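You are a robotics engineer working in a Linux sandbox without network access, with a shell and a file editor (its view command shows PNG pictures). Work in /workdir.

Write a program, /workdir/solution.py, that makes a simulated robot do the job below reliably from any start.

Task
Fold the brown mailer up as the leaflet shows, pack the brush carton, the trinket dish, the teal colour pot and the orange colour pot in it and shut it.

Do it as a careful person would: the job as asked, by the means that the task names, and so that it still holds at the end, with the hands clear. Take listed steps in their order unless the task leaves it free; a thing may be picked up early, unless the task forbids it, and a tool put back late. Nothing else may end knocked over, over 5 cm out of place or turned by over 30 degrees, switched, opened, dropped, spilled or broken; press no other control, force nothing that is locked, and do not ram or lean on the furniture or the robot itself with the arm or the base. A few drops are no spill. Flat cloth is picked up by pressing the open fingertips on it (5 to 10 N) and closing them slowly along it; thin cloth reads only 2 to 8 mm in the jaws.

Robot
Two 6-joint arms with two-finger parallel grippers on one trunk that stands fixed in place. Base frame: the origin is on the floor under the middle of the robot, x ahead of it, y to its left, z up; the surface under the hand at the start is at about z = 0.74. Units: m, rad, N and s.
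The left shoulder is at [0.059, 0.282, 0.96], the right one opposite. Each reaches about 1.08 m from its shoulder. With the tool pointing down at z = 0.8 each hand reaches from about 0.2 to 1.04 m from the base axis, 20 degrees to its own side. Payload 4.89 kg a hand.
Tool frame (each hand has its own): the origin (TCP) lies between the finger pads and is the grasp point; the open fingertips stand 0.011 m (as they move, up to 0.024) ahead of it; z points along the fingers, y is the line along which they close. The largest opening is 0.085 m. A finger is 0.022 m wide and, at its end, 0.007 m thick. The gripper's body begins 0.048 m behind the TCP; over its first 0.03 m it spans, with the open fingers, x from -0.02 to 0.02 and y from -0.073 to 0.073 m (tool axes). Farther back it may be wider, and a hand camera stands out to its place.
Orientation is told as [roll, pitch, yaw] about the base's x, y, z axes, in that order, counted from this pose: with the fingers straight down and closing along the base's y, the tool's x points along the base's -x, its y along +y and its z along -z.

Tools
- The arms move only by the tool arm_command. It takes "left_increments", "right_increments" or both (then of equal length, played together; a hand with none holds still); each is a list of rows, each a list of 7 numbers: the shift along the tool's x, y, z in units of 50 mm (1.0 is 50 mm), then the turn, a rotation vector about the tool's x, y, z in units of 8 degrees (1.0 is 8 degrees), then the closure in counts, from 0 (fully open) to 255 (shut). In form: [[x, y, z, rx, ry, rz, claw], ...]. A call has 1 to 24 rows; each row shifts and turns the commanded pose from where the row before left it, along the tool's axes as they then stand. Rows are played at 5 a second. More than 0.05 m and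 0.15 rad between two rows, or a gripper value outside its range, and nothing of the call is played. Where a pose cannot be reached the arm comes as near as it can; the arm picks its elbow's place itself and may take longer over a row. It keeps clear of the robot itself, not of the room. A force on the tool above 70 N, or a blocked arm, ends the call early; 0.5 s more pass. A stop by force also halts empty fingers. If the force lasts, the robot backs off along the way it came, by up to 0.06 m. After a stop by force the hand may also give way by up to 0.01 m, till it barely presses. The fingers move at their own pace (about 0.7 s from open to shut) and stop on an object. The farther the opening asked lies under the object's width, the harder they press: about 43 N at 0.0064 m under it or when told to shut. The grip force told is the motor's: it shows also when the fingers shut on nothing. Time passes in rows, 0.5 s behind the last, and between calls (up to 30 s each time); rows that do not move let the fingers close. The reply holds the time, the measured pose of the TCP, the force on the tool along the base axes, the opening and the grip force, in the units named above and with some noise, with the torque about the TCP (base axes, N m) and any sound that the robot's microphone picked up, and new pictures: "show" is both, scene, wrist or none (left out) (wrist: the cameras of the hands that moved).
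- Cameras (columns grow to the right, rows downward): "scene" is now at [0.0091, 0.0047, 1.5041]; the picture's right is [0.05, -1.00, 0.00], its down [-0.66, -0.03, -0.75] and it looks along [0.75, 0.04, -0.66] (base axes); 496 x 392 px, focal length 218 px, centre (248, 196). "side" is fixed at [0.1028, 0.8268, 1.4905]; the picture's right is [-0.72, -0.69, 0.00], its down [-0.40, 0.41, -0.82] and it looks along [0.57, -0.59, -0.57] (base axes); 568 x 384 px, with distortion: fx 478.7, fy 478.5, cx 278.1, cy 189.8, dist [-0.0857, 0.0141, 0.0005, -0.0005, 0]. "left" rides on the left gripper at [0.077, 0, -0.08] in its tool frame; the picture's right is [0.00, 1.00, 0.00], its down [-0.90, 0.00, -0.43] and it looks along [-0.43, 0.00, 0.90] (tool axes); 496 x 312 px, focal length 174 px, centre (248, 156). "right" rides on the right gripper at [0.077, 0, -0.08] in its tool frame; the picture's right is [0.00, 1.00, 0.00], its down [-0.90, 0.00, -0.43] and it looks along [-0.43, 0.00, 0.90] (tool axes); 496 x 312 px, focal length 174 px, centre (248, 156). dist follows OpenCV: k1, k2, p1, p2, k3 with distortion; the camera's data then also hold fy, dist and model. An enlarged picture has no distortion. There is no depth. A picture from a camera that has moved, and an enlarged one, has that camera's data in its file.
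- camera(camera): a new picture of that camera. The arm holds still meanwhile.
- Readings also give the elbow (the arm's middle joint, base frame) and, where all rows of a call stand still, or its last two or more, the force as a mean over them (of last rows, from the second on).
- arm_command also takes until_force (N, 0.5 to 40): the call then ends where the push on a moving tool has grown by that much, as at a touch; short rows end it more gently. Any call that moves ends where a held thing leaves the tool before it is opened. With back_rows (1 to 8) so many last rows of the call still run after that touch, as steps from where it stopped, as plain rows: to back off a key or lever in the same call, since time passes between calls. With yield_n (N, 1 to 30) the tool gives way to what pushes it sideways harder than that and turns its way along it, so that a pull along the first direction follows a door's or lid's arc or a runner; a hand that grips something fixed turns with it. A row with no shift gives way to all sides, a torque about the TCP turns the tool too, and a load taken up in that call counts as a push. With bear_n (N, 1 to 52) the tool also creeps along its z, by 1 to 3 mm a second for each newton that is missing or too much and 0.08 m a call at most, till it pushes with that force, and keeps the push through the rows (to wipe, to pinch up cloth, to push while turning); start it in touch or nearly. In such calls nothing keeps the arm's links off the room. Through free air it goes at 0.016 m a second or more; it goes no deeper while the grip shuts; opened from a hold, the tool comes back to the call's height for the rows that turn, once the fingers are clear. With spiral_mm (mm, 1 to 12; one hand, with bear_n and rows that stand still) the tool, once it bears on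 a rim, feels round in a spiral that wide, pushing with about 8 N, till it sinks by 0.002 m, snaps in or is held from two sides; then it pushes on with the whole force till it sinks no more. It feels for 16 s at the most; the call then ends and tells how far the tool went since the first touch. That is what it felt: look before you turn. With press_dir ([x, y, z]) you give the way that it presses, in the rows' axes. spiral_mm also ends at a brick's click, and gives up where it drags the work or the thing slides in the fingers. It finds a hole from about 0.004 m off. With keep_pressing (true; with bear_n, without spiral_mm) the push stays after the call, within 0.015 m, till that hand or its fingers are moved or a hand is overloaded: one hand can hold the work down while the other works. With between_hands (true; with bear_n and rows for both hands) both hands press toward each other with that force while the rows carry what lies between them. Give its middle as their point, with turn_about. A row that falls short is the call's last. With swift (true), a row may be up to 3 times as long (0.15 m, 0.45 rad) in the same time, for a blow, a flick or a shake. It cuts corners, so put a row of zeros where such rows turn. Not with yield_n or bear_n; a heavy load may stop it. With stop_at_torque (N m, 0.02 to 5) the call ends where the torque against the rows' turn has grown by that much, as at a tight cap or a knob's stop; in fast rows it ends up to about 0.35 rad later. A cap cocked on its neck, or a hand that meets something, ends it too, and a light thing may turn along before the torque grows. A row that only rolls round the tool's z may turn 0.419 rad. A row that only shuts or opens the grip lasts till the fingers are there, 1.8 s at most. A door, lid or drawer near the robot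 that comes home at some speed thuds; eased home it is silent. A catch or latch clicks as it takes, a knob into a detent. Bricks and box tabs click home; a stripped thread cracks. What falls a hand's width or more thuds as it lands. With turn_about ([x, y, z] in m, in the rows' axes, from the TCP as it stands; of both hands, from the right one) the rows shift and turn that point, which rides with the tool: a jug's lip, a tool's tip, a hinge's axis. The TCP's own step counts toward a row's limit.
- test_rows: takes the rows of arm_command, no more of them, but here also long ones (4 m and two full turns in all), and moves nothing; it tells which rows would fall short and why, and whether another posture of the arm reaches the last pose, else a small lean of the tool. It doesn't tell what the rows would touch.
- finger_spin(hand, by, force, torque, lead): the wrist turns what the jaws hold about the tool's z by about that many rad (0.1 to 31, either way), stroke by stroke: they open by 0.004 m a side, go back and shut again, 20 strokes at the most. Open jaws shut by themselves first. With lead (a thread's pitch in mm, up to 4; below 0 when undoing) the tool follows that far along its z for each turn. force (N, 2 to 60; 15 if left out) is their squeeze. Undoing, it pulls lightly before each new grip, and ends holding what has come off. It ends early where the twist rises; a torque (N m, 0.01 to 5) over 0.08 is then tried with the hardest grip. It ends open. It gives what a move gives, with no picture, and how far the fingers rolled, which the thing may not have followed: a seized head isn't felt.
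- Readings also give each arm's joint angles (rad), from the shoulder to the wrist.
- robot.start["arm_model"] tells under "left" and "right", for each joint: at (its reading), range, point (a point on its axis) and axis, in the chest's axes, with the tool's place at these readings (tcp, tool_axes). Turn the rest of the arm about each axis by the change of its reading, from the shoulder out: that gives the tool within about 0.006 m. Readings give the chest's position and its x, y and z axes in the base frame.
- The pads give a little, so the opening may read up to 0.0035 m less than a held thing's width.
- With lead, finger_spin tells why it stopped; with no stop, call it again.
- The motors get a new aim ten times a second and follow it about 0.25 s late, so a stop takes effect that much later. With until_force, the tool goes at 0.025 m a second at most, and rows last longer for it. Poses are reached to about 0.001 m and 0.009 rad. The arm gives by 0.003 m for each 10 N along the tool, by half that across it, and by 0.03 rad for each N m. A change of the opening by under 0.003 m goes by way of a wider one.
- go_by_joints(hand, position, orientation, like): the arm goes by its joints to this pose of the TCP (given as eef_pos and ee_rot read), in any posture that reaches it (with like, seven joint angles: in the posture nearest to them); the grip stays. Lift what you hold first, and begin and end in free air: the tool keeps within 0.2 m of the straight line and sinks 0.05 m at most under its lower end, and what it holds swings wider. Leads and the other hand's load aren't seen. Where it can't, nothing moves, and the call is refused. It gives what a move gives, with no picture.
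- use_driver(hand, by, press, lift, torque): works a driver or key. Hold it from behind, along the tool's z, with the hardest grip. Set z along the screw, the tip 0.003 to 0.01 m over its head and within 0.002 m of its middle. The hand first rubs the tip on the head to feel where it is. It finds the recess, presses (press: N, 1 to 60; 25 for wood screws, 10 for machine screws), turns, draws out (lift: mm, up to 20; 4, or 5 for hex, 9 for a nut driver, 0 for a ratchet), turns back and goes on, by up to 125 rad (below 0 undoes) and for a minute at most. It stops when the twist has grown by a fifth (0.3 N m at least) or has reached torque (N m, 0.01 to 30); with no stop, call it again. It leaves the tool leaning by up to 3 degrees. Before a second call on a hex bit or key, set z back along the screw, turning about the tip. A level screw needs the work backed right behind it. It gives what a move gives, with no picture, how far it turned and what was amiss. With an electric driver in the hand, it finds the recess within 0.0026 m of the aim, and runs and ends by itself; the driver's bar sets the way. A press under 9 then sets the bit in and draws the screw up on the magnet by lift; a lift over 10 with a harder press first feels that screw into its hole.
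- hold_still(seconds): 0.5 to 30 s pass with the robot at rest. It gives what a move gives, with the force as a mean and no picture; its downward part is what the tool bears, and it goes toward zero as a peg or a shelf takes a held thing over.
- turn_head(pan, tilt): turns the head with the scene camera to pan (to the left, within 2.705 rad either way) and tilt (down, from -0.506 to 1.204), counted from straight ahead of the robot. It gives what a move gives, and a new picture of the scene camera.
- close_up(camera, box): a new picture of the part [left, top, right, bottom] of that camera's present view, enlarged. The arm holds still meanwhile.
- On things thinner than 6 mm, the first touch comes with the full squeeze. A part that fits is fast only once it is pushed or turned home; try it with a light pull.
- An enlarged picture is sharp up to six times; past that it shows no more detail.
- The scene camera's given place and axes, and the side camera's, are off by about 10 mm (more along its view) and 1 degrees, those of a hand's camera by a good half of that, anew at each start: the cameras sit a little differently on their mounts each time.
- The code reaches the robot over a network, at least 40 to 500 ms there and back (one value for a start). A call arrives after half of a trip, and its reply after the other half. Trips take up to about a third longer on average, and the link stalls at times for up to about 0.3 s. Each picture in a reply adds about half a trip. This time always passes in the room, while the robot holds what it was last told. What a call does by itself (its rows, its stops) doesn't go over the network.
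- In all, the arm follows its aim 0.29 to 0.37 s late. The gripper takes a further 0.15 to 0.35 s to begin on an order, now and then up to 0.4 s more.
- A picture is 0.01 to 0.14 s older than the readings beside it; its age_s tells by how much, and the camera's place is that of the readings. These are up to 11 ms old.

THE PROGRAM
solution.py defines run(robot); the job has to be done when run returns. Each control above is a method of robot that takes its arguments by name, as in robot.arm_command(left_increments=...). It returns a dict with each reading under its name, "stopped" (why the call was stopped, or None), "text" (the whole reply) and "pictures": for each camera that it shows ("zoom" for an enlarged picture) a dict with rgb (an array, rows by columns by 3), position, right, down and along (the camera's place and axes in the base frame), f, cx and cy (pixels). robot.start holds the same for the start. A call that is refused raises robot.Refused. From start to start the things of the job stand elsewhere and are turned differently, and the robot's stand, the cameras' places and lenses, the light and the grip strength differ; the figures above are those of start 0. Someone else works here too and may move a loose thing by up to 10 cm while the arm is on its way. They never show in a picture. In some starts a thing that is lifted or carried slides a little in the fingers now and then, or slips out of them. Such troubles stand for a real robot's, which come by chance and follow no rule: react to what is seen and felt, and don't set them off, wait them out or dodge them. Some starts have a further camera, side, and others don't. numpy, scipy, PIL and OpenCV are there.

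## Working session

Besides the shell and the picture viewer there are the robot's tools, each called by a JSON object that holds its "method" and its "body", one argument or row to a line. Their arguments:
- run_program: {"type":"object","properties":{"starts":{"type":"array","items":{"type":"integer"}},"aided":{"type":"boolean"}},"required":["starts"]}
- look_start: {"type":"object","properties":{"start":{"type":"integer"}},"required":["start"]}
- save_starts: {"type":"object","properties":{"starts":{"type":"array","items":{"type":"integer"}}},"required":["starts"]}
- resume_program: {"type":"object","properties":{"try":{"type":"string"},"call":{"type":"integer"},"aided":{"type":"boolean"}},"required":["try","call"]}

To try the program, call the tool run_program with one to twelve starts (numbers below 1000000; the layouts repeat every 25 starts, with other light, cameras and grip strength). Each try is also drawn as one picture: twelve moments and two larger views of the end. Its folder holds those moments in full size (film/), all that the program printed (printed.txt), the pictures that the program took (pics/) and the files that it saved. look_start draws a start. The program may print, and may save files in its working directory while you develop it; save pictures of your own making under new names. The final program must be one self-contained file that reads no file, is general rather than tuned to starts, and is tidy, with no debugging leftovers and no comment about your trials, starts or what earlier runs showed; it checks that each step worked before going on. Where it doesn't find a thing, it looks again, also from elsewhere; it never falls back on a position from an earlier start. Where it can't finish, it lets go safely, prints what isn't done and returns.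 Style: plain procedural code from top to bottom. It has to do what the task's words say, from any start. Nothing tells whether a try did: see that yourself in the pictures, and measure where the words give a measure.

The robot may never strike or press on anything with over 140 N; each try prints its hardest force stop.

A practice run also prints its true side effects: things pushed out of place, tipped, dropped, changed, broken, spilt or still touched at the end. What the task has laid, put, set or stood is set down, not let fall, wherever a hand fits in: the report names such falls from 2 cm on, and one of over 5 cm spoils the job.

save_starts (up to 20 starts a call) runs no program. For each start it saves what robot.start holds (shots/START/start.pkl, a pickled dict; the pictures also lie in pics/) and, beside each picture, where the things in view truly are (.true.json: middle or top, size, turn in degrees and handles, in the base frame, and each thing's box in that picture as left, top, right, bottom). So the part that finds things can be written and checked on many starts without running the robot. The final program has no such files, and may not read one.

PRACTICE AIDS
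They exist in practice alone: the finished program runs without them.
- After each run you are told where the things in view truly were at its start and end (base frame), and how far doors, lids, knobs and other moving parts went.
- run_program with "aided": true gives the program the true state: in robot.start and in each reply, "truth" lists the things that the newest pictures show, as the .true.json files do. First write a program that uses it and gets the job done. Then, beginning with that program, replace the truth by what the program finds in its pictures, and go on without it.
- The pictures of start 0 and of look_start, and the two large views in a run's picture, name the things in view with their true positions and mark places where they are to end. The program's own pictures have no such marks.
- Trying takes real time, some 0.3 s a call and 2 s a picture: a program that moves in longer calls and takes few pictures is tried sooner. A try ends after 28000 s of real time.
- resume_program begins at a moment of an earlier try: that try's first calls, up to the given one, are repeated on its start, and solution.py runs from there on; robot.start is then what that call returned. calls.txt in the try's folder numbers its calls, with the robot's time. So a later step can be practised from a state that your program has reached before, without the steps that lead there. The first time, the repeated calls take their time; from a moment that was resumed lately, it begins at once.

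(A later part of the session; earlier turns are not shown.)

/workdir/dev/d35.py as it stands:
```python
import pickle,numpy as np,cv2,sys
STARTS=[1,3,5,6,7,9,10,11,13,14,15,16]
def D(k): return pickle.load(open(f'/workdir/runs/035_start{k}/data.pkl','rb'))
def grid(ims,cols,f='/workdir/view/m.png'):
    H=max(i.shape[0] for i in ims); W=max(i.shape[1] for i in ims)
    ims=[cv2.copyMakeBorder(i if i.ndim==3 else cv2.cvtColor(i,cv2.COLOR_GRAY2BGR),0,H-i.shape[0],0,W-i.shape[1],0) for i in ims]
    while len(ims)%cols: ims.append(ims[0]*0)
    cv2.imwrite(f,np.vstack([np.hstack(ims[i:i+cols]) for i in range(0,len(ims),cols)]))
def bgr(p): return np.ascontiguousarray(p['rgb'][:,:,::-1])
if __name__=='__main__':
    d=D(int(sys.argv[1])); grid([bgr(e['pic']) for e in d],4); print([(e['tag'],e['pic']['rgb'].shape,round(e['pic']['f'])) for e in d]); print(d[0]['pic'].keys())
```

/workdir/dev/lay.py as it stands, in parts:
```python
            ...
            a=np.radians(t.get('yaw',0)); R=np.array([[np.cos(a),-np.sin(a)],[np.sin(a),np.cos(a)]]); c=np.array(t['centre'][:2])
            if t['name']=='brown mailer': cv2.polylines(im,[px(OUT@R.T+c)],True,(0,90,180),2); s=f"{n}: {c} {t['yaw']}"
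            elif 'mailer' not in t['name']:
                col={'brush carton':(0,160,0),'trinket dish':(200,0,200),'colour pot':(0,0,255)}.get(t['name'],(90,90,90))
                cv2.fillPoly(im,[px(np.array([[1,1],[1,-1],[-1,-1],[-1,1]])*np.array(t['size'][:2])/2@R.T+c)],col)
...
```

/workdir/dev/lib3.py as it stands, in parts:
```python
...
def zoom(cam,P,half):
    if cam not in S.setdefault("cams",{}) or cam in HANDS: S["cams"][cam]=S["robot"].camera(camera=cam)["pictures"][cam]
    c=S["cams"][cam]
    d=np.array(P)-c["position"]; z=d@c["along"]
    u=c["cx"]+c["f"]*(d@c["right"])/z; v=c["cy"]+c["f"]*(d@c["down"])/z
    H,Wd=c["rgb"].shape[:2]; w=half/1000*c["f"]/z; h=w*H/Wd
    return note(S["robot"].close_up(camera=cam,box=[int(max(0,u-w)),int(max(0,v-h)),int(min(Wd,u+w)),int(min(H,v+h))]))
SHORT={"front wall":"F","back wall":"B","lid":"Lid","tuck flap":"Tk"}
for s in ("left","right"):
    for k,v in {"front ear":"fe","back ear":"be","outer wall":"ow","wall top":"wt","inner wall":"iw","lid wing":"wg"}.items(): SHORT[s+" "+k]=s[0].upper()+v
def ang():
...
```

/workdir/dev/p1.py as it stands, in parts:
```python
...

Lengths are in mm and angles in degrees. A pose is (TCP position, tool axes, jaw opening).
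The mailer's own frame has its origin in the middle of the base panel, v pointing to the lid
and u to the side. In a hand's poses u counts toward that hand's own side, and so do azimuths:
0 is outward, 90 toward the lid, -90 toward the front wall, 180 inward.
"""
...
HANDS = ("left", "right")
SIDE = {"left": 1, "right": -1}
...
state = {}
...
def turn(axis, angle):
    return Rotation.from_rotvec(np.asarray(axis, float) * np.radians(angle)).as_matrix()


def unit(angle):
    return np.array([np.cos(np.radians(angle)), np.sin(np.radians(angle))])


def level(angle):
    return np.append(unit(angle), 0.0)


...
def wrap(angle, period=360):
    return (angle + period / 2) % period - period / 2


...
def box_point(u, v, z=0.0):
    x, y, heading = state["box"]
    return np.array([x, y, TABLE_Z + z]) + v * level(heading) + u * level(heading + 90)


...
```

View /workdir/view/m.png

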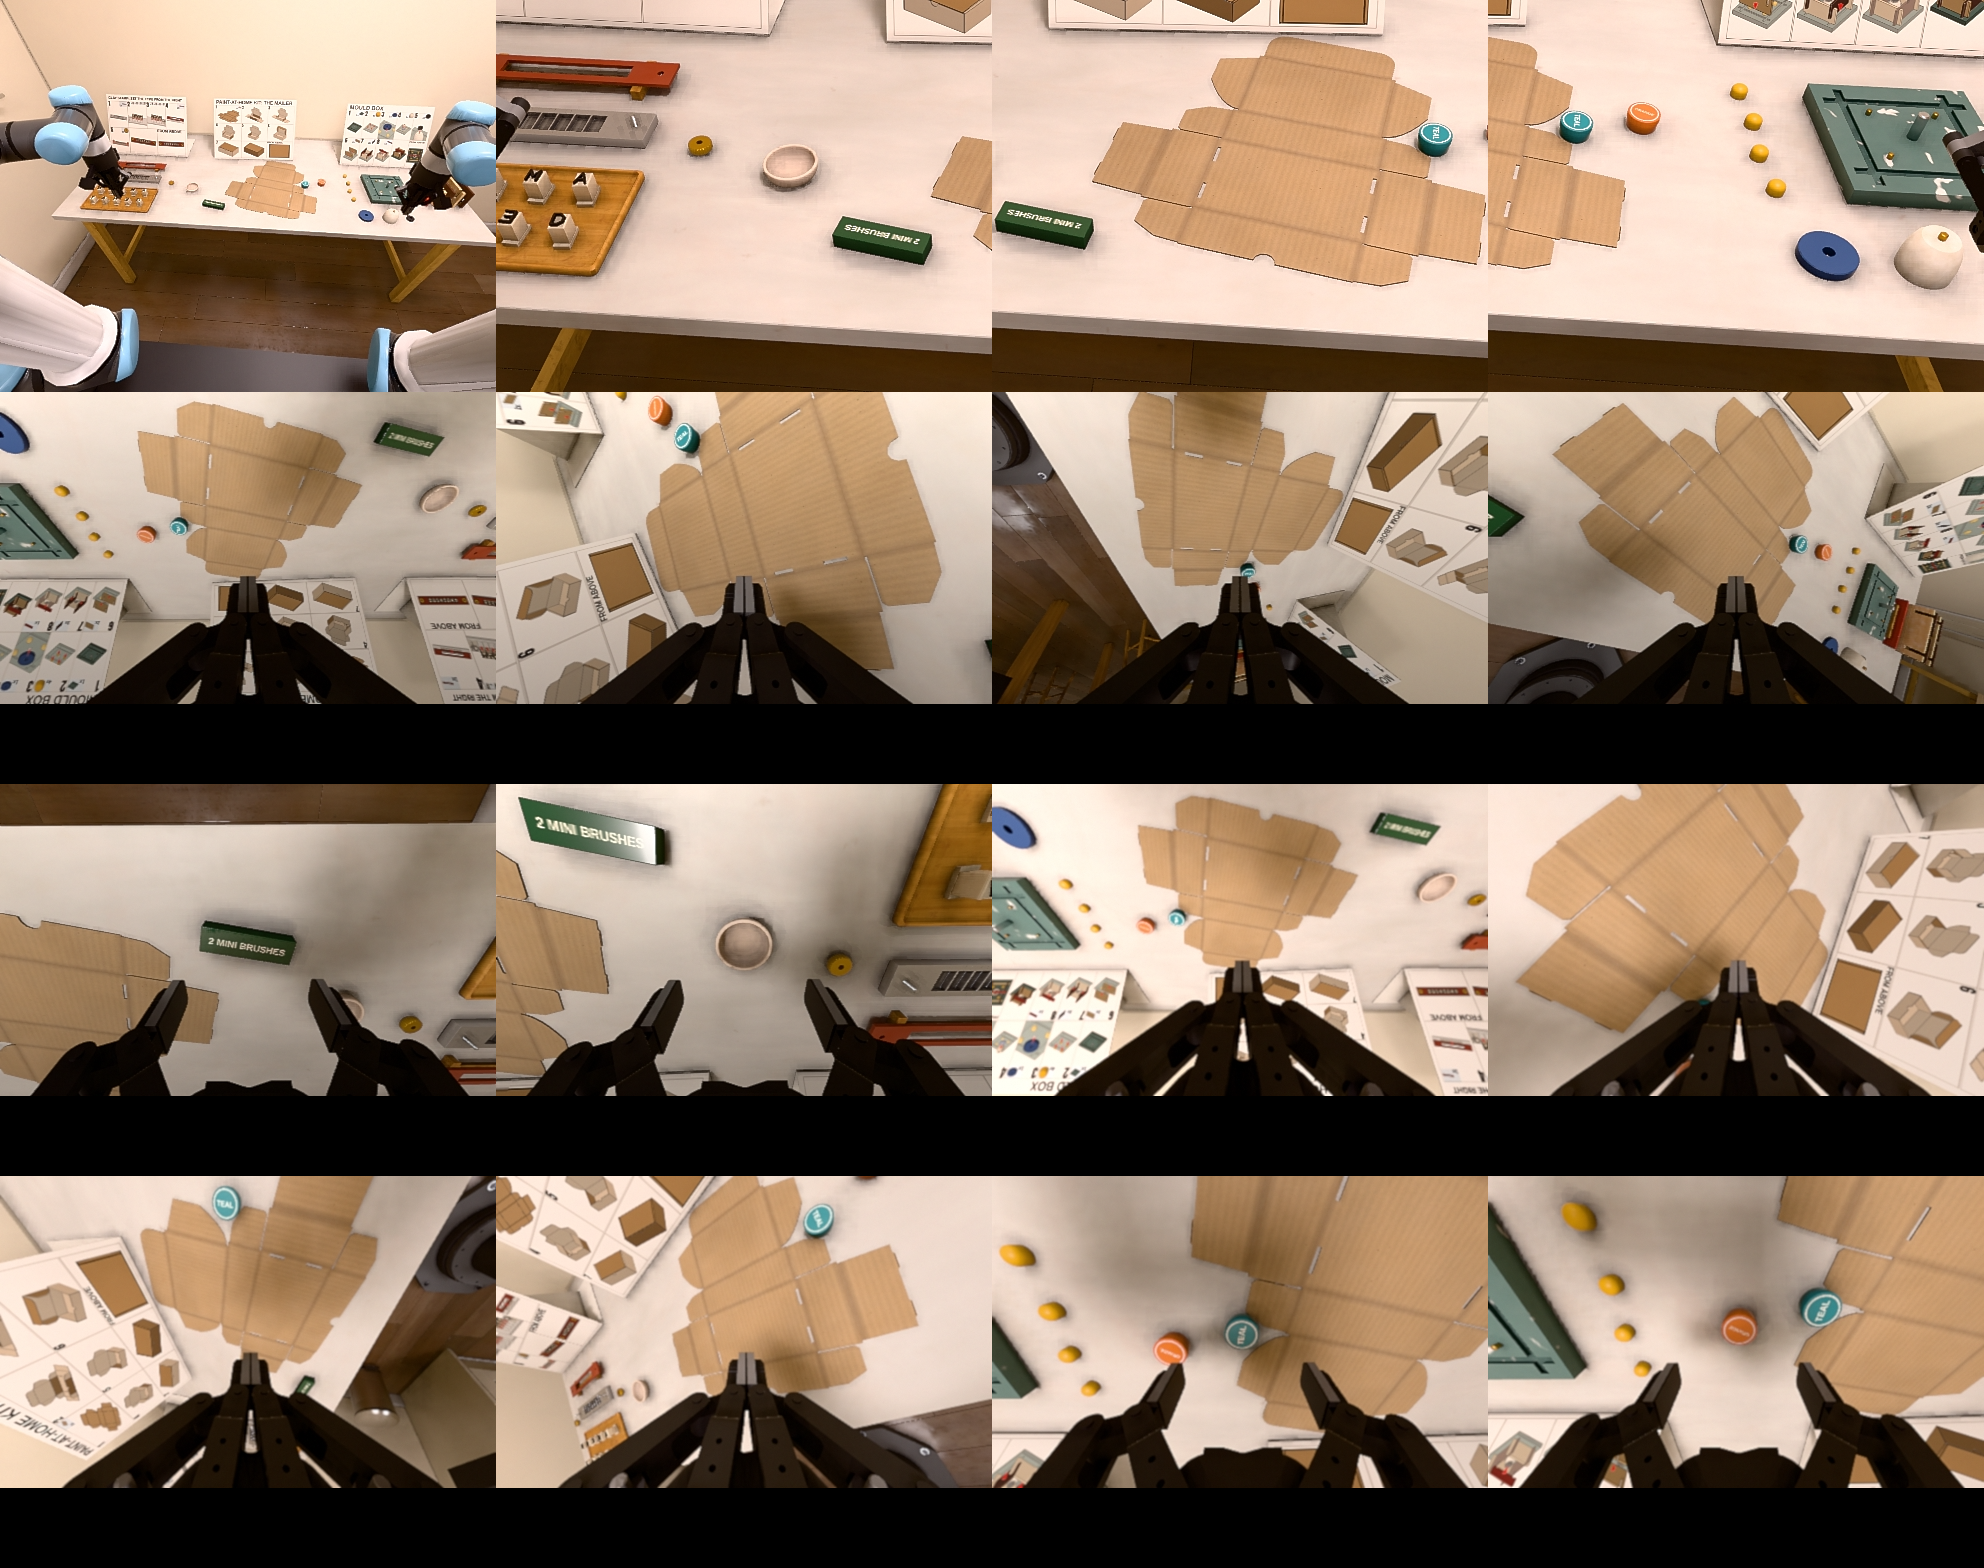

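```bash
cd /workdir; cat > dev/t1.py <<'EOF'
import sys; sys.path.insert(0,'dev')
from d35 import *
def proj(p,P):
    d=P-p['position']*1000; z=d@p['along']
    return np.stack([p['cx']+p['f']*(d@p['right'])/z,p['cy']+p['f']*(d@p['down'])/z],-1)
ims=[]
for k in STARTS:
    d=D(k); xs=np.arange(1150,500,-2.0); ys=np.arange(560,-560,-2.0)
    P=np.stack([*np.meshgrid(xs,ys,indexing='ij'),np.full((len(xs),len(ys)),740.)],-1)
    out=np.zeros(P.shape,np.uint8); best=np.full(P.shape[:2],-1e9)
    for e in d[1:4]:
        q=proj(e['pic'],P).astype(np.float32); im=cv2.remap(bgr(e['pic']),q[...,0]-.5,q[...,1]-.5,cv2.INTER_LINEAR)
        m=np.minimum(np.minimum(q[...,0],496-q[...,0]),np.minimum(q[...,1],392-q[...,1])*50); g=(m>best)&(m>0); out[g]=im[g]; best[g]=m[g]
    cv2.putText(out,str(k),(3,20),0,0.7,(0,0,255),2); ims.append(out)
grid(ims,3)
EOF
python dev/t1.py
```

```text
(no output)
```

View /workdir/view/m.png

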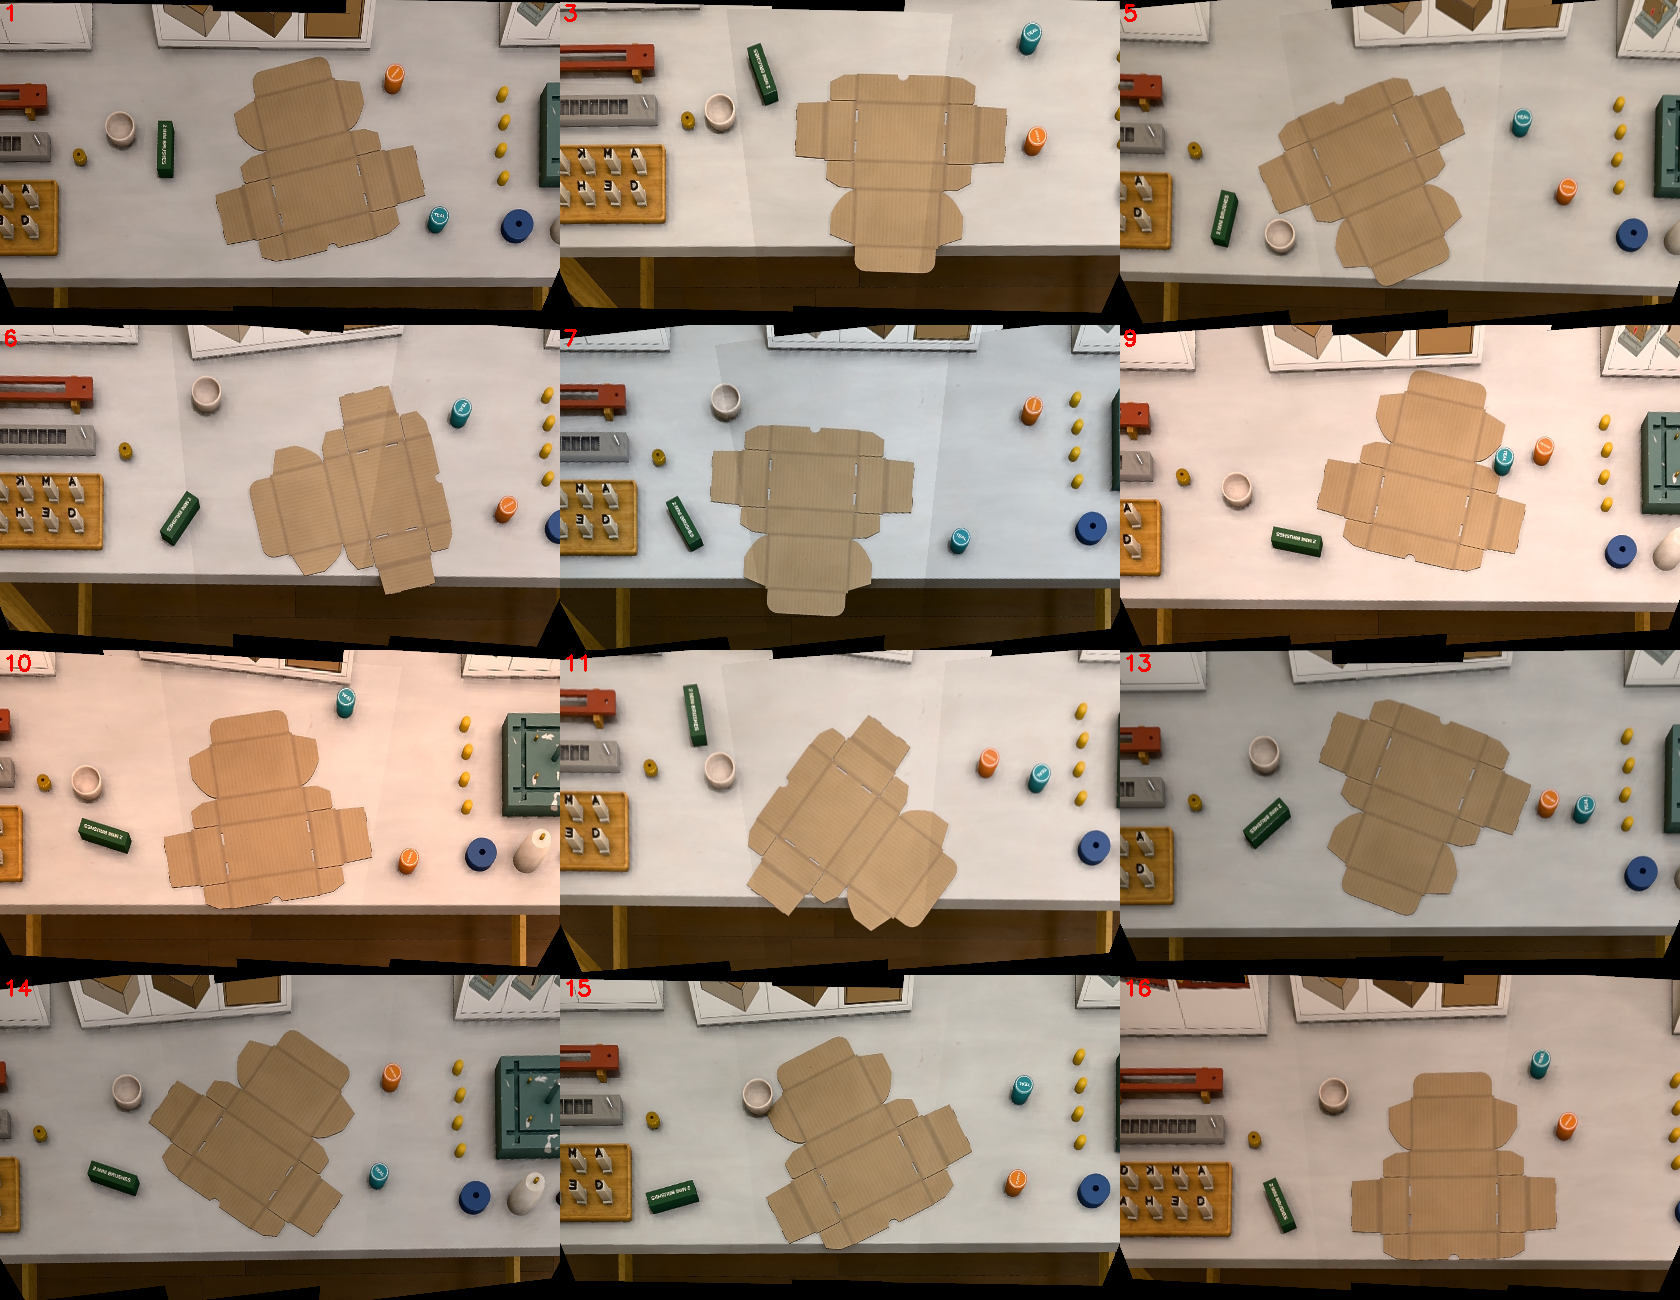

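```bash
cd /workdir; cat > dev/t2.py <<'EOF'
import sys; sys.path.insert(0,'dev')
from d35 import *
np.set_printoptions(precision=2,suppress=True,linewidth=200)
def proj(p,P):
    d=P-p['position']*1000; z=d@p['along']
    return np.stack([p['cx']+p['f']*(d@p['right'])/z,p['cy']+p['f']*(d@p['down'])/z],-1)
def patch(p,P,r=4):
    u,v=np.int32(proj(p,P)); return np.median(p['rgb'][v-r:v+r+1,u-r:u+r+1].reshape(-1,3),0)+1
for k in STARTS:
    d=D(k); T=d[0]['truth']; m=[t for t in T if t['name']=='brown mailer'][0]; c=np.array(m['centre'])*1000
    s=f"{k} z{c[2]:.1f}"
    for i in (2,4,10):
        p=d[i]['pic']; im=p['rgb'].reshape(-1,3).astype(float)+1
        ch=np.log(im[:,0]/im[:,2]); g=(im.min(1)>90)&(np.abs(ch)<0.35)
        tb=np.median(im[g],0); cd=patch(p,c,8); l=np.log(cd/tb)
        s+=f" | tb{tb.astype(int)} card rb{l[0]-l[2]:.2f} g{l[1]-(l[0]+l[2])/2:.2f} L{l.mean():.2f} sat{(im.max(1)>255).mean():.2f}"
    print(s)
print([t for t in T if t['name'] in('brown mailer','colour pot','trinket dish','brush carton')])
print(sorted(set(t['name'] for t in T)))
EOF
python dev/t2.py
```

```text
1 z741.0 | tb[173 161 152] card rb0.49 g0.06 L-0.35 sat0.00 | tb[190 177 169] card rb0.43 g0.05 L-0.28 sat0.00 | tb[183 171 162] card rb0.47 g0.07 L-0.33 sat0.00
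3 z741.0 | tb[213 200 187] card rb0.42 g0.05 L-0.30 sat0.00 | tb[210 197 188] card rb0.39 g0.05 L-0.26 sat0.00 | tb[186 182 176] card rb0.42 g0.06 L-0.28 sat0.00
5 z741.0 | tb[197 184 170] card rb0.48 g0.07 L-0.43 sat0.00 | tb[209 188 171] card rb0.43 g0.05 L-0.31 sat0.00 | tb[166 154 142] card rb0.44 g0.05 L-0.36 sat0.00
6 z741.0 | tb[208 192 183] card rb0.41 g0.05 L-0.28 sat0.00 | tb[237 218 194] card rb0.40 g0.05 L-0.28 sat0.11 | tb[214 199 189] card rb0.41 g0.05 L-0.29 sat0.01
7 z741.0 | tb[197 201 202] card rb0.44 g0.05 L-0.39 sat0.00 | tb[202 189 179] card rb0.40 g0.05 L-0.33 sat0.00 | tb[163 153 144] card rb0.43 g0.05 L-0.29 sat0.00
9 z741.0 | tb[251 222 206] card rb0.43 g0.06 L-0.32 sat0.13 | tb[188 174 160] card rb0.45 g0.05 L-0.26 sat0.00 | tb[244 221 206] card rb0.45 g0.06 L-0.38 sat0.16
10 z741.0 | tb[248 207 184] card rb0.46 g0.06 L-0.36 sat0.12 | tb[236 225 212] card rb0.42 g0.05 L-0.33 sat0.08 | tb[231 206 178] card rb0.43 g0.05 L-0.35 sat0.03
11 z741.0 | tb[222 208 196] card rb0.43 g0.05 L-0.33 sat0.00 | tb[256 237 215] card rb0.48 g0.00 L-0.25 sat0.33 | tb[238 219 207] card rb0.40 g0.04 L-0.31 sat0.06
13 z741.0 | tb[170 164 156] card rb0.47 g0.06 L-0.38 sat0.00 | tb[200 190 177] card rb0.42 g0.05 L-0.30 sat0.00 | tb[202 192 182] card rb0.42 g0.05 L-0.31 sat0.01
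14 z741.0 | tb[166 157 149] card rb0.54 g0.07 L-0.46 sat0.00 | tb[180 163 152] card rb0.52 g0.07 L-0.41 sat0.00 | tb[247 206 182] card rb0.62 g0.08 L-0.63 sat0.03
15 z741.0 | tb[191 185 175] card rb0.43 g0.06 L-0.34 sat0.00 | tb[169 162 150] card rb0.42 g0.05 L-0.30 sat0.00 | tb[172 177 172] card rb0.42 g0.05 L-0.33 sat0.00
16 z741.0 | tb[185 165 150] card rb0.45 g0.05 L-0.31 sat0.00 | tb[191 171 157] card rb0.44 g0.06 L-0.32 sat0.00 | tb[181 175 165] card rb0.45 g0.06 L-0.34 sat0.00
[{'name': 'brown mailer', 'centre': [0.704, -0.083, 0.741], 'size': [0.181, 0.112, 0.002], 'yaw': -89.0, 'tilt': 0, 'foot_top_z': [0.74, 0.742]}, {'name': 'brush carton', 'centre': [0.694, 0.261, 0.749], 'size': [0.095, 0.028, 0.018], 'yaw': -156.0, 'tilt': 0, 'foot_top_z': [0.74, 0.758]}, {'name': 'trinket dish', 'centre': [0.912, 0.156, 0.75], 'size': [0.058, 0.055, 0.02], 'yaw': 25.0, 'tilt': 0, 'foot_top_z': [0.74, 0.76]}, {'name': 'colour pot', 'centre': [0.976, -0.249, 0.75], 'size': [0.037, 0.037, 0.021], 'yaw': -16.0, 'tilt': 0, 'foot_top_z': [0.74, 0.761]}, {'name': 'colour pot', 'centre': [0.851, -0.302, 0.75], 'size': [0.037, 0.037, 0.021], 'yaw': 145.0, 'tilt': 0, 'foot_top_z': [0.74, 0.761]}]
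['brown mailer', 'brown mailer inside', 'brush carton', 'colour pot', 'letter a block', 'letter d block', 'letter e block', 'letter h block', 'letter k block', 'letter m block', 'pouring collar', 'trinket dish', 'type tray']
```

```bash
cd /workdir; cat > dev/t3.py <<'EOF'
import sys; sys.path.insert(0,'dev')
from d35 import *
def proj(p,P):
    d=P-p['position']*1000; z=d@p['along']
    return np.stack([p['cx']+p['f']*(d@p['right'])/z,p['cy']+p['f']*(d@p['down'])/z],-1)
ims=[]
for k in STARTS:
    d=D(k); T=d[0]['truth']; c=np.array([t for t in T if t['name']=='trinket dish'][0]['centre'])*1000
    for e in (d[1],d[9]):
        u,v=np.int32(proj(e['pic'],c)); im=cv2.getRectSubPix(bgr(e['pic']),(100,100),(float(u),float(v))); ims.append(cv2.resize(im,None,fx=2.6,fy=2.6,interpolation=cv2.INTER_CUBIC))
grid(ims,6)
EOF
python dev/t3.py
```

```text
(no output)
```

View /workdir/view/m.png

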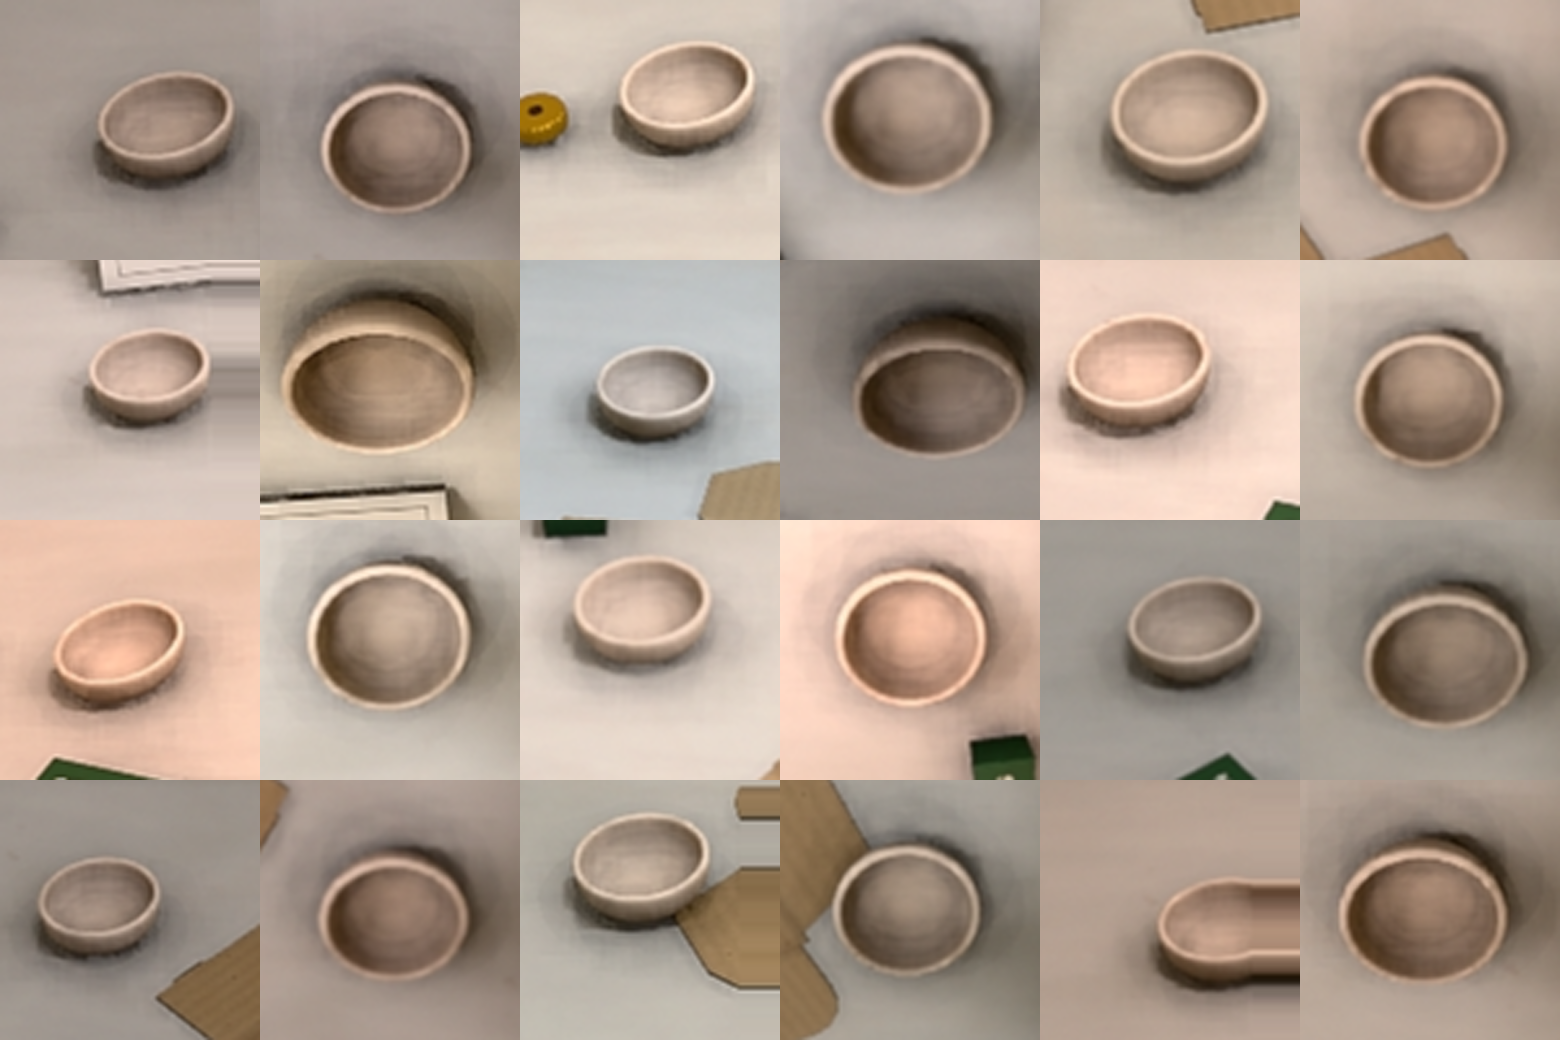

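```bash
cd /workdir; cat > dev/p2.py <<'EOF'


# ---------------------------------------------------------------- pictures

def as_view(picture, camera):
    """A picture with its camera's data, its colours scaled so that the table top is white."""
    rgb = picture["rgb"].astype(np.float32) + 1
    low, high = np.percentile(rgb[..., 2], [72, 92])
    white = np.median(rgb[(rgb[..., 2] >= low) & (rgb[..., 2] <= high)], axis=0)
    return {"camera": camera, "rgb": rgb / white, "position": np.array(picture["position"]) * 1000, "f": picture["f"],
            "axes": np.stack([picture["right"], picture["down"], picture["along"]], axis=1),
            "centre": np.array([picture["cx"], picture["cy"]])}


def look(camera):
    return as_view(state["robot"].camera(camera=camera)["pictures"][camera], camera)


def look_closely(low, high):
    """An enlarged picture from the head of the space between two corners."""
    corners = np.array([[x, y, z] for x in (low[0], high[0]) for y in (low[1], high[1]) for z in (low[2], high[2])])
    whole = state["head view"]
    pixels = np.clip(project(whole, corners), 0, whole["rgb"].shape[1::-1])
    box = [int(n) for n in (*pixels.min(axis=0), *pixels.max(axis=0))]
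    return as_view(state["robot"].close_up(camera="scene", box=box)["pictures"]["zoom"], "scene")


def camera_pose(view):
    """Where the camera is, with the error of its mount taken out."""
    mount = state["mounts"][view["camera"]]
    return view["position"] + view["axes"] @ mount[:3], view["axes"] @ Rotation.from_rotvec(np.radians(mount[3:])).as_matrix()


def project(view, points):
    position, axes = camera_pose(view)
    local = (points - position) @ axes
    return view["centre"] + view["f"] * local[..., :2] / np.maximum(local[..., 2:], 1)


def colours_at(view, pixels):
    """Black outside the picture."""
    return cv2.remap(view["rgb"], (pixels - 0.5).astype(np.float32), None, cv2.INTER_LINEAR)


def plane(low, high, pitch, height):
    xs, ys = np.arange(low[0], high[0], pitch), np.arange(low[1], high[1], pitch)
    return np.stack(np.meshgrid(xs, ys, [state["table"] + height], indexing="ij"), axis=-1)[:, :, 0]


def from_above(views, points):
    """The colours at a grid of points, each from the picture that has it nearest to its middle."""
    image, best = np.zeros(points.shape, np.float32), np.zeros(points.shape[:2])
    for view in views:
        pixels = project(view, points)
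        margin = np.minimum(pixels, view["rgb"].shape[1::-1] - pixels).min(axis=-1) - 1
        better = margin > best
        image[better], best[better] = colours_at(view, pixels)[better], margin[better]
    return image


def tones(rgb):
    """Brightness, warmth (red over blue) and greenness (green over the other two)."""
    red, green, blue = np.moveaxis(np.log(rgb + 0.02), -1, 0)
    return rgb.mean(axis=-1), red - blue, green - (red + blue) / 2


def is_card(rgb):
    bright, warm, green = tones(rgb)
    return (bright > 0.25) & (warm > 0.25) & (warm < 0.95) & (abs(green - 0.06) < 0.1)


def is_table(rgb):
    bright, warm, green = tones(rgb)
    return (bright > 0.35) & (abs(warm) < 0.2) & (abs(green) < 0.07)


# ---------------------------------------------------------------- the mailer's shape

def rectangle(u0, u1, v0, v1):
    return [(u0, v0), (u1, v0), (u1, v1), (u0, v1)]


def arc(centre, radius, first, last):
    return [tuple(centre + radius * unit(angle)) for angle in np.linspace(first, last, 6)]


def cut_pattern():
    """Each panel of the flat blank: the panel it hangs on, a point and the axis of that crease, its outline."""
    panels = {
        "base": (None, (0, 0), X, rectangle(-90.8, 90.8, -56, 56)),
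        "front wall": ("base", (0, -56), -X, rectangle(-88.3, 88.3, -109.8, -56)),
        "back wall": ("base", (0, 56), X, rectangle(-88.3, 88.3, 56, 110.4)),
        "lid": ("back wall", (0, 110.4), X, rectangle(-82.2, 82.2, 110.4, 219.8)),
        "tuck flap": ("lid", (0, 219.8), X, [(-78, 219.8), (78, 219.8)] + arc((60, 249), 18, 0, 90) + arc((-60, 249), 18, 90, 180))}
    ear = np.array([(88.3, 57.3), (136, 57.3), (140.8, 62), (140.8, 92.5), (116, 106.3), (88.3, 108.3)])
    for hand in HANDS:
        for name, parent, crease, outline in (
                ("front ear", "front wall", 88.3, ear * (1, -1)),
                ("back ear", "back wall", 88.3, ear),
                ("wing", "lid", 82.2, arc((82.5, 158), 46, -90, 0) + [(128.5, 198.5), (82.5, 214.5)]),
                ("outer wall", "base", 90.8, rectangle(90.8, 144.9, -56.8, 56.8)),
                ("wall top", hand + " outer wall", 144.9, rectangle(144.9, 149.4, -55, 55)),
                ("inner wall", hand + " wall top", 149.4, [(149.4, -53.8), (201.8, -50.2), (201.8, 50.2), (149.4, 53.8)])):
            panels[f"{hand} {name}"] = parent, (SIDE[hand] * crease, 0), -SIDE[hand] * Y, np.array(outline) * (SIDE[hand], 1)
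    return panels


def edge_marks(outline):
    """Points along an outline, each with the direction of its edge and the way out of the panel."""
    marks = []
    for start, end in zip(outline, np.roll(outline, -1, axis=0)):
        length = np.linalg.norm(end - start)
        along = (end - start) / length
        out = np.array([along[1], -along[0]])
        out *= np.sign(out @ (start - outline.mean(axis=0)))
        count = int(length / 5)
        marks += [(start + along * length * (k + 1) / (count + 1), along, out) for k in range(count)]
    return np.array(marks)


PANELS = cut_pattern()
MARKS = {name: edge_marks(np.array(panel[3], float)) for name, panel in PANELS.items()}


def panel_frames(box, folds):
    """For each panel the origin and the two axes that carry the flat pattern's (u, v) to the card's middle layer."""
    frames = {None: (np.zeros(3), np.eye(3))}
    for name, (parent, point, axis, _) in PANELS.items():
        origin, axes = frames[parent]
        hinge, fold = np.append(point, 0), turn(axis, folds.get(name, 0))
        frames[name] = origin + axes @ (hinge - fold @ hinge), axes @ fold
    place = np.stack([level(box[2] + 90), level(box[2]), Z])
    middle = np.array([box[0], box[1], state["table"] + 1])
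    return {name: (middle + frames[name][0] @ place, frames[name][1].T[:2] @ place) for name in PANELS}


def panel_outlines(box, folds):
    return [origin + np.array(PANELS[name][3]) @ axes for name, (origin, axes) in panel_frames(box, folds).items()]


def mark_places(box, folds):
    frames = panel_frames(box, folds)
    marks = np.concatenate([MARKS[name] @ axes + np.outer([1, 0, 0], origin) for name, (origin, axes) in frames.items()])
    return marks[:, 0], marks[:, 1], marks[:, 2]


def match_edges(view, reach):
    """Finds, up to 'reach' mm from where the model has them, the edges of the card against the table.

    Gives the marks that were found, where they lie in the picture, the edges' normals there and how many were sought.
    """
    points, along, out = mark_places(state["box"], state["folds"])
    sight = points - camera_pose(view)[0]
    across = np.cross(along, sight)
    across /= np.linalg.norm(across, axis=1, keepdims=True)
    across *= np.sign((across * out).sum(axis=1, keepdims=True))
    half_thickness = abs((across * np.cross(along, out)).sum(axis=1))
    pixels = project(view, points)
    normals = (project(view, points + along) - pixels)[:, ::-1] * (1, -1)
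    normals /= np.linalg.norm(normals, axis=1, keepdims=True) + 1e-9
    scale = ((project(view, points + across) - pixels) * normals).sum(axis=1)
    normals *= np.sign(scale)[:, None]
    scale = abs(scale)

    size = np.array(view["rgb"].shape[1::-1])
    covered = np.zeros(size[::-1], np.uint8)
    for outline in panel_outlines(state["box"], state["folds"]):
        cv2.fillPoly(covered, [np.int32(np.clip(project(view, outline) - 0.5, -2000, 2000) * 16)], 1, shift=4)
    sought = ((pixels > 6) & (pixels < size - 6)).all(axis=1)
    for distance in (2.5, 4.5, 7):
        probes = np.clip(pixels + distance * normals, 0, size - 1).astype(int)
        sought &= covered[probes[:, 1], probes[:, 0]] == 0
    marks = np.flatnonzero(sought)
    if len(marks) == 0:
        return marks, pixels[marks], normals[marks], 0

    pixels, normals, scale, half_thickness = pixels[marks], normals[marks], scale[marks], half_thickness[marks]
    span = np.ceil(min(reach * scale.max(), 60)) + 5
    offsets = np.arange(-span, span + 0.1, 0.5)
    lines = (pixels + (half_thickness * scale)[:, None] * normals)[:, None] + offsets[:, None] * normals[:, None]
    rgb = sum(colours_at(view, lines + aside * normals[:, None, ::-1] * (1, -1)) for aside in (-1, 0, 1)) / 3
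    paleness = rgb[..., 2] - 0.35 * (rgb[..., 0] + rgb[..., 1])
    rise = ndimage.gaussian_filter1d(paleness, 2, axis=1, order=1)
    likely = np.roll(is_card(rgb), 7, axis=1) & np.roll(is_table(rgb), -7, axis=1) & (rise > 0.008)
    likely &= (rise >= np.roll(rise, 1, axis=1)) & (rise >= np.roll(rise, -1, axis=1))
    likely &= abs(offsets) <= np.minimum(reach * scale + 1, span - 4)[:, None]
    peak = np.where(likely, rise / (1 + (offsets / span) ** 2 * 4), 0).argmax(axis=1)
    found = np.flatnonzero(likely.any(axis=1))
    before, top, after = (rise[found, peak[found] + k] for k in (-1, 0, 1))
    shift = offsets[peak[found]] + 0.25 * (before - after) / (before - 2 * top + after - 1e-9)
    return marks[found], pixels[found] + shift[:, None] * normals[found], normals[found], len(marks)


def fit_mailer(views, loose=(), reaches=(12, 6, 3, 2), calibrate=()):
    """Fits the mailer's place, the angles of its loose panels and the named cameras' mounts to the pictures.

    Gives the share of the expected edge that was found where the fitted model has it.
    """
    def adopt(numbers):
        state["box"] = numbers[:3]
        state["folds"].update(zip(loose, numbers[3:]))
        state["mounts"].update(zip(calibrate, numbers[3 + len(loose):].reshape(-1, 6)))

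    def edge_errors():
        points = mark_places(state["box"], state["folds"])[0]
        return np.concatenate([((project(view, points[marks]) - pixels) * normals).sum(axis=1)
                               for view, (marks, pixels, normals, _) in zip(views, matches)])

    def misfit(numbers):
        adopt(numbers)
        return np.concatenate([edge_errors() * weights, (numbers - expected) / spread])

    known = [*state["box"], *(state["folds"].get(name, 0) for name in loose)]
    numbers = np.concatenate([known, *(state["mounts"][camera] for camera in calibrate)])
    expected = np.concatenate([known, np.zeros(6 * len(calibrate))])
    spread = np.array([20, 20, 8] + [10] * len(loose) + [5, 5, 7, 0.6, 0.6, 0.6] * len(calibrate))
    for reach in reaches:
        matches = [match_edges(view, reach) for view in views]
        for _ in range(3):
            weights = 1 / np.sqrt(1 + (edge_errors() / (reach / 4)) ** 2)
            errors = misfit(numbers)
            slopes = np.stack([misfit(numbers + nudge) - errors for nudge in np.diag(spread) * 1e-3], axis=1) * 1e3
            numbers = numbers - spread * np.linalg.lstsq(slopes, errors, rcond=None)[0]
            adopt(numbers)
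    return (abs(edge_errors()) < 1.5).sum() / max(1, sum(match[3] for match in matches))


def spot_blank(views):
    """The rough place of the flat blank, from the patch of card colour on the table."""
    points = plane((300, -700), (1400, 700), 5, 1)
    card = is_card(from_above(views, points)).astype(np.float32) - 0.5
    best = -np.inf
    for heading in range(-180, 180, 5):
        shape = np.zeros((113, 113), np.float32)
        for outline in panel_outlines((0, 0, heading), {}):
            cv2.fillPoly(shape, [np.int32((outline[:, 1::-1] / 5 + 56) * 16)], 1, shift=4)
        _, score, _, (column, row) = cv2.minMaxLoc(cv2.matchTemplate(card, shape, cv2.TM_CCORR) / shape.sum())
        if score > best:
            best, state["box"] = score, np.append(points[row + 56, column + 56, :2], heading)
    return best + 0.5
EOF
sed -i 's/TABLE_Z + z\]/state["table"] + z]/' dev/p1.py
cat > dev/vis.py <<'EOF'
import sys,time; sys.path.insert(0,'/workdir/dev')
from d35 import *
for f in ('p1','p2'): exec(open(f'/workdir/dev/{f}.py').read())
np.set_printoptions(precision=2,suppress=True,linewidth=200)
def reset(): state.update(table=740.0,folds={},mounts={c:np.zeros(6) for c in ('scene','left','right')})
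def views_of(d):
    h='left'; V=[]
    for e in d:
        if e['tag'].startswith('cal_'): h=e['tag'][4:]
        V.append(as_view(e['pic'],'scene' if e['tag'] in('scene','tile') else h))
    return V
def overlay(v,sc=1,reach=2):
    im=np.ascontiguousarray(np.uint8(np.clip(v['rgb'][:,:,::-1]*200,0,255))); im=cv2.resize(im,None,fx=sc,fy=sc,interpolation=cv2.INTER_CUBIC)
    for o in panel_outlines(state['box'],state['folds']): cv2.polylines(im,[np.int32(np.clip(project(v,o)*sc-.5,-2000,2000)*16)],True,(255,0,0),1,cv2.LINE_AA,4)
    for p in match_edges(v,reach)[1]: cv2.circle(im,tuple(np.int32((p*sc-.5)*16)),20,(0,200,0),-1,cv2.LINE_AA,4)
    return im
EOF
cat > dev/t4.py <<'EOF'
exec(open('/workdir/dev/vis.py').read())
out={}
for k in STARTS:
    reset(); d=D(k); V=views_of(d); m=[t for t in d[0]['truth'] if t['name']=='brown mailer'][0]; T=np.r_[np.array(m['centre'][:2])*1000,m['yaw']+90]
    t=time.time(); s=spot_blank(V[1:4]); s1=fit_mailer(V[1:4]); b=state['box'].copy()
    s2=fit_mailer(V[1:8]+V[10:14],reaches=(30,20,12,6,3,2),calibrate=('scene','left','right'))
    e=state['box']-T; e[2]=wrap(e[2]); b=b-T; b[2]=wrap(b[2])
    print(k,f"{s:.2f} {s1:.2f} {s2:.2f} {time.time()-t:.1f}s",b,e,*[state['mounts'][c].round(1) for c in ('scene','left','right')])
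    out[k]=(state['box'].copy(),dict(state['mounts']))
    if k==9: grid([overlay(v) for v in V[1:8]+V[10:14]],4)
pickle.dump(out,open('/workdir/dev/cal35.pkl','wb'))
EOF
python dev/t4.py
```

```text
1 0.96 0.79 0.83 0.8s [  1.21 -16.42  -0.07] [ 0.27  1.08 -0.35] [-4.8 -1.7  2.9 -0.1 -0.6  0.3] [-3.  -2.6 -6.6  0.8  0.2  0.1] [ 2.7  2.6  9.1 -0.3 -0.5  0.4]
3 0.98 0.27 0.69 0.7s [ 27.68 -16.59   1.88] [-0.93 -0.46 -0.07] [-4.1 -0.6 13.4 -0.8 -0.8  0.3] [-1.1  4.4  9.9  0.4  0.4  0. ] [ 0.1  5.2 -3.2 -0.2  0.4 -0.1]
5 0.96 0.75 0.80 0.7s [  1.35 -12.1   -1.25] [0.74 0.28 0.21] [-3.9  0.   8.7  0.  -0.4 -1.3] [ 0.2 -2.2 -4.1  0.5 -0.3 -0.1] [-0.8  2.3  0.4 -0.   0.2 -0.2]
6 0.95 0.80 0.74 0.7s [ 4.86 -7.7  -0.78] [-1.18 -0.26  0.05] [ 7.4  6.8 -3.5  0.1 -0.7 -0.5] [ 1.4 -0.5  7.6 -0.4  0.1 -0. ] [ 1.4 -4.3 -6.  -0.2  0.2 -0.1]
7 0.94 0.61 0.65 0.7s [-3.   -3.81 -0.18] [ 0.5   0.44 -0.19] [-7.6 -0.8 -6.3  0.1  0.2 -0.1] [-7.1  0.6 -0.3 -0.1 -0.6 -0. ] [-3.  -4.9 -7.4  0.3  0.1 -0.2]
9 0.94 0.82 0.82 0.8s [ 4.82 12.38 -0.76] [-0.07  0.44 -0.67] [-0.6 10.6 -0.9  0.3  0.6 -0.3] [ 0.1 -3.2 -4.5 -0.1  0.1  0.6] [  0.7   1.4 -12.7   0.2  -0.9   0.4]
10 0.95 0.87 0.74 0.8s [-3.38  1.59 -0.27] [ 0.08 -1.83  0.19] [ 0.8 -2.4  4.3 -0.  -0.  -0.4] [0.3 5.7 7.2 0.1 0.2 0. ] [  1.6   5.3 -11.1  -0.4   0.1  -0.6]
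11 0.98 0.19 0.61 0.7s [16.19  4.55 -0.32] [-0.92  0.69  0.03] [ -0.8 -10.1  10.1  -1.2   0.2  -0.5] [-0.   2.6 -3.7 -0.8  0.1  0.1] [ 1.3 -2.8 -0.3 -0.7  0.4  0.1]
13 0.98 0.22 0.83 0.7s [ 11.55 -14.08   0.3 ] [-0.46 -0.8   0.46] [  0.2 -11.3  19.2  -1.   -0.7   0.2] [-4.6 -0.8  2.7  0.5 -0.5 -0.3] [  5.3  -2.6 -13.3  -0.6  -0.7   0. ]
14 0.96 0.94 0.82 0.7s [ 2.67 14.09  0.28] [-0.04  1.24 -0.88] [ 0.9 -2.1 -7.1 -0.1  0.8  0.8] [ -0.6  -3.1 -12.5  -0.4  -0.1   0.3] [ -3.    5.2 -11.2   0.4   0.    0.3]
15 0.97 0.37 0.76 0.7s [20.4   0.98  0.79] [-0.86 -0.43  0.65] [ 5.1  2.5 -4.5 -0.7 -0.1 -0.1] [ 0.5  1.7 -9.2  0.  -0.  -0.1] [ 3.4  6.4 -6.1  0.7 -0.9 -0.5]
16 0.95 0.67 0.72 0.7s [-13.67 -23.32  -0.31] [ 0.96 -1.13  0.33] [-2.4  1.9  8.5  0.6 -1.1 -0.2] [ 4.9 -0.3  7.9 -0.1 -0.5 -0.8] [ 2.7  5.4  5.5 -0.2  0.5 -0.7]
```

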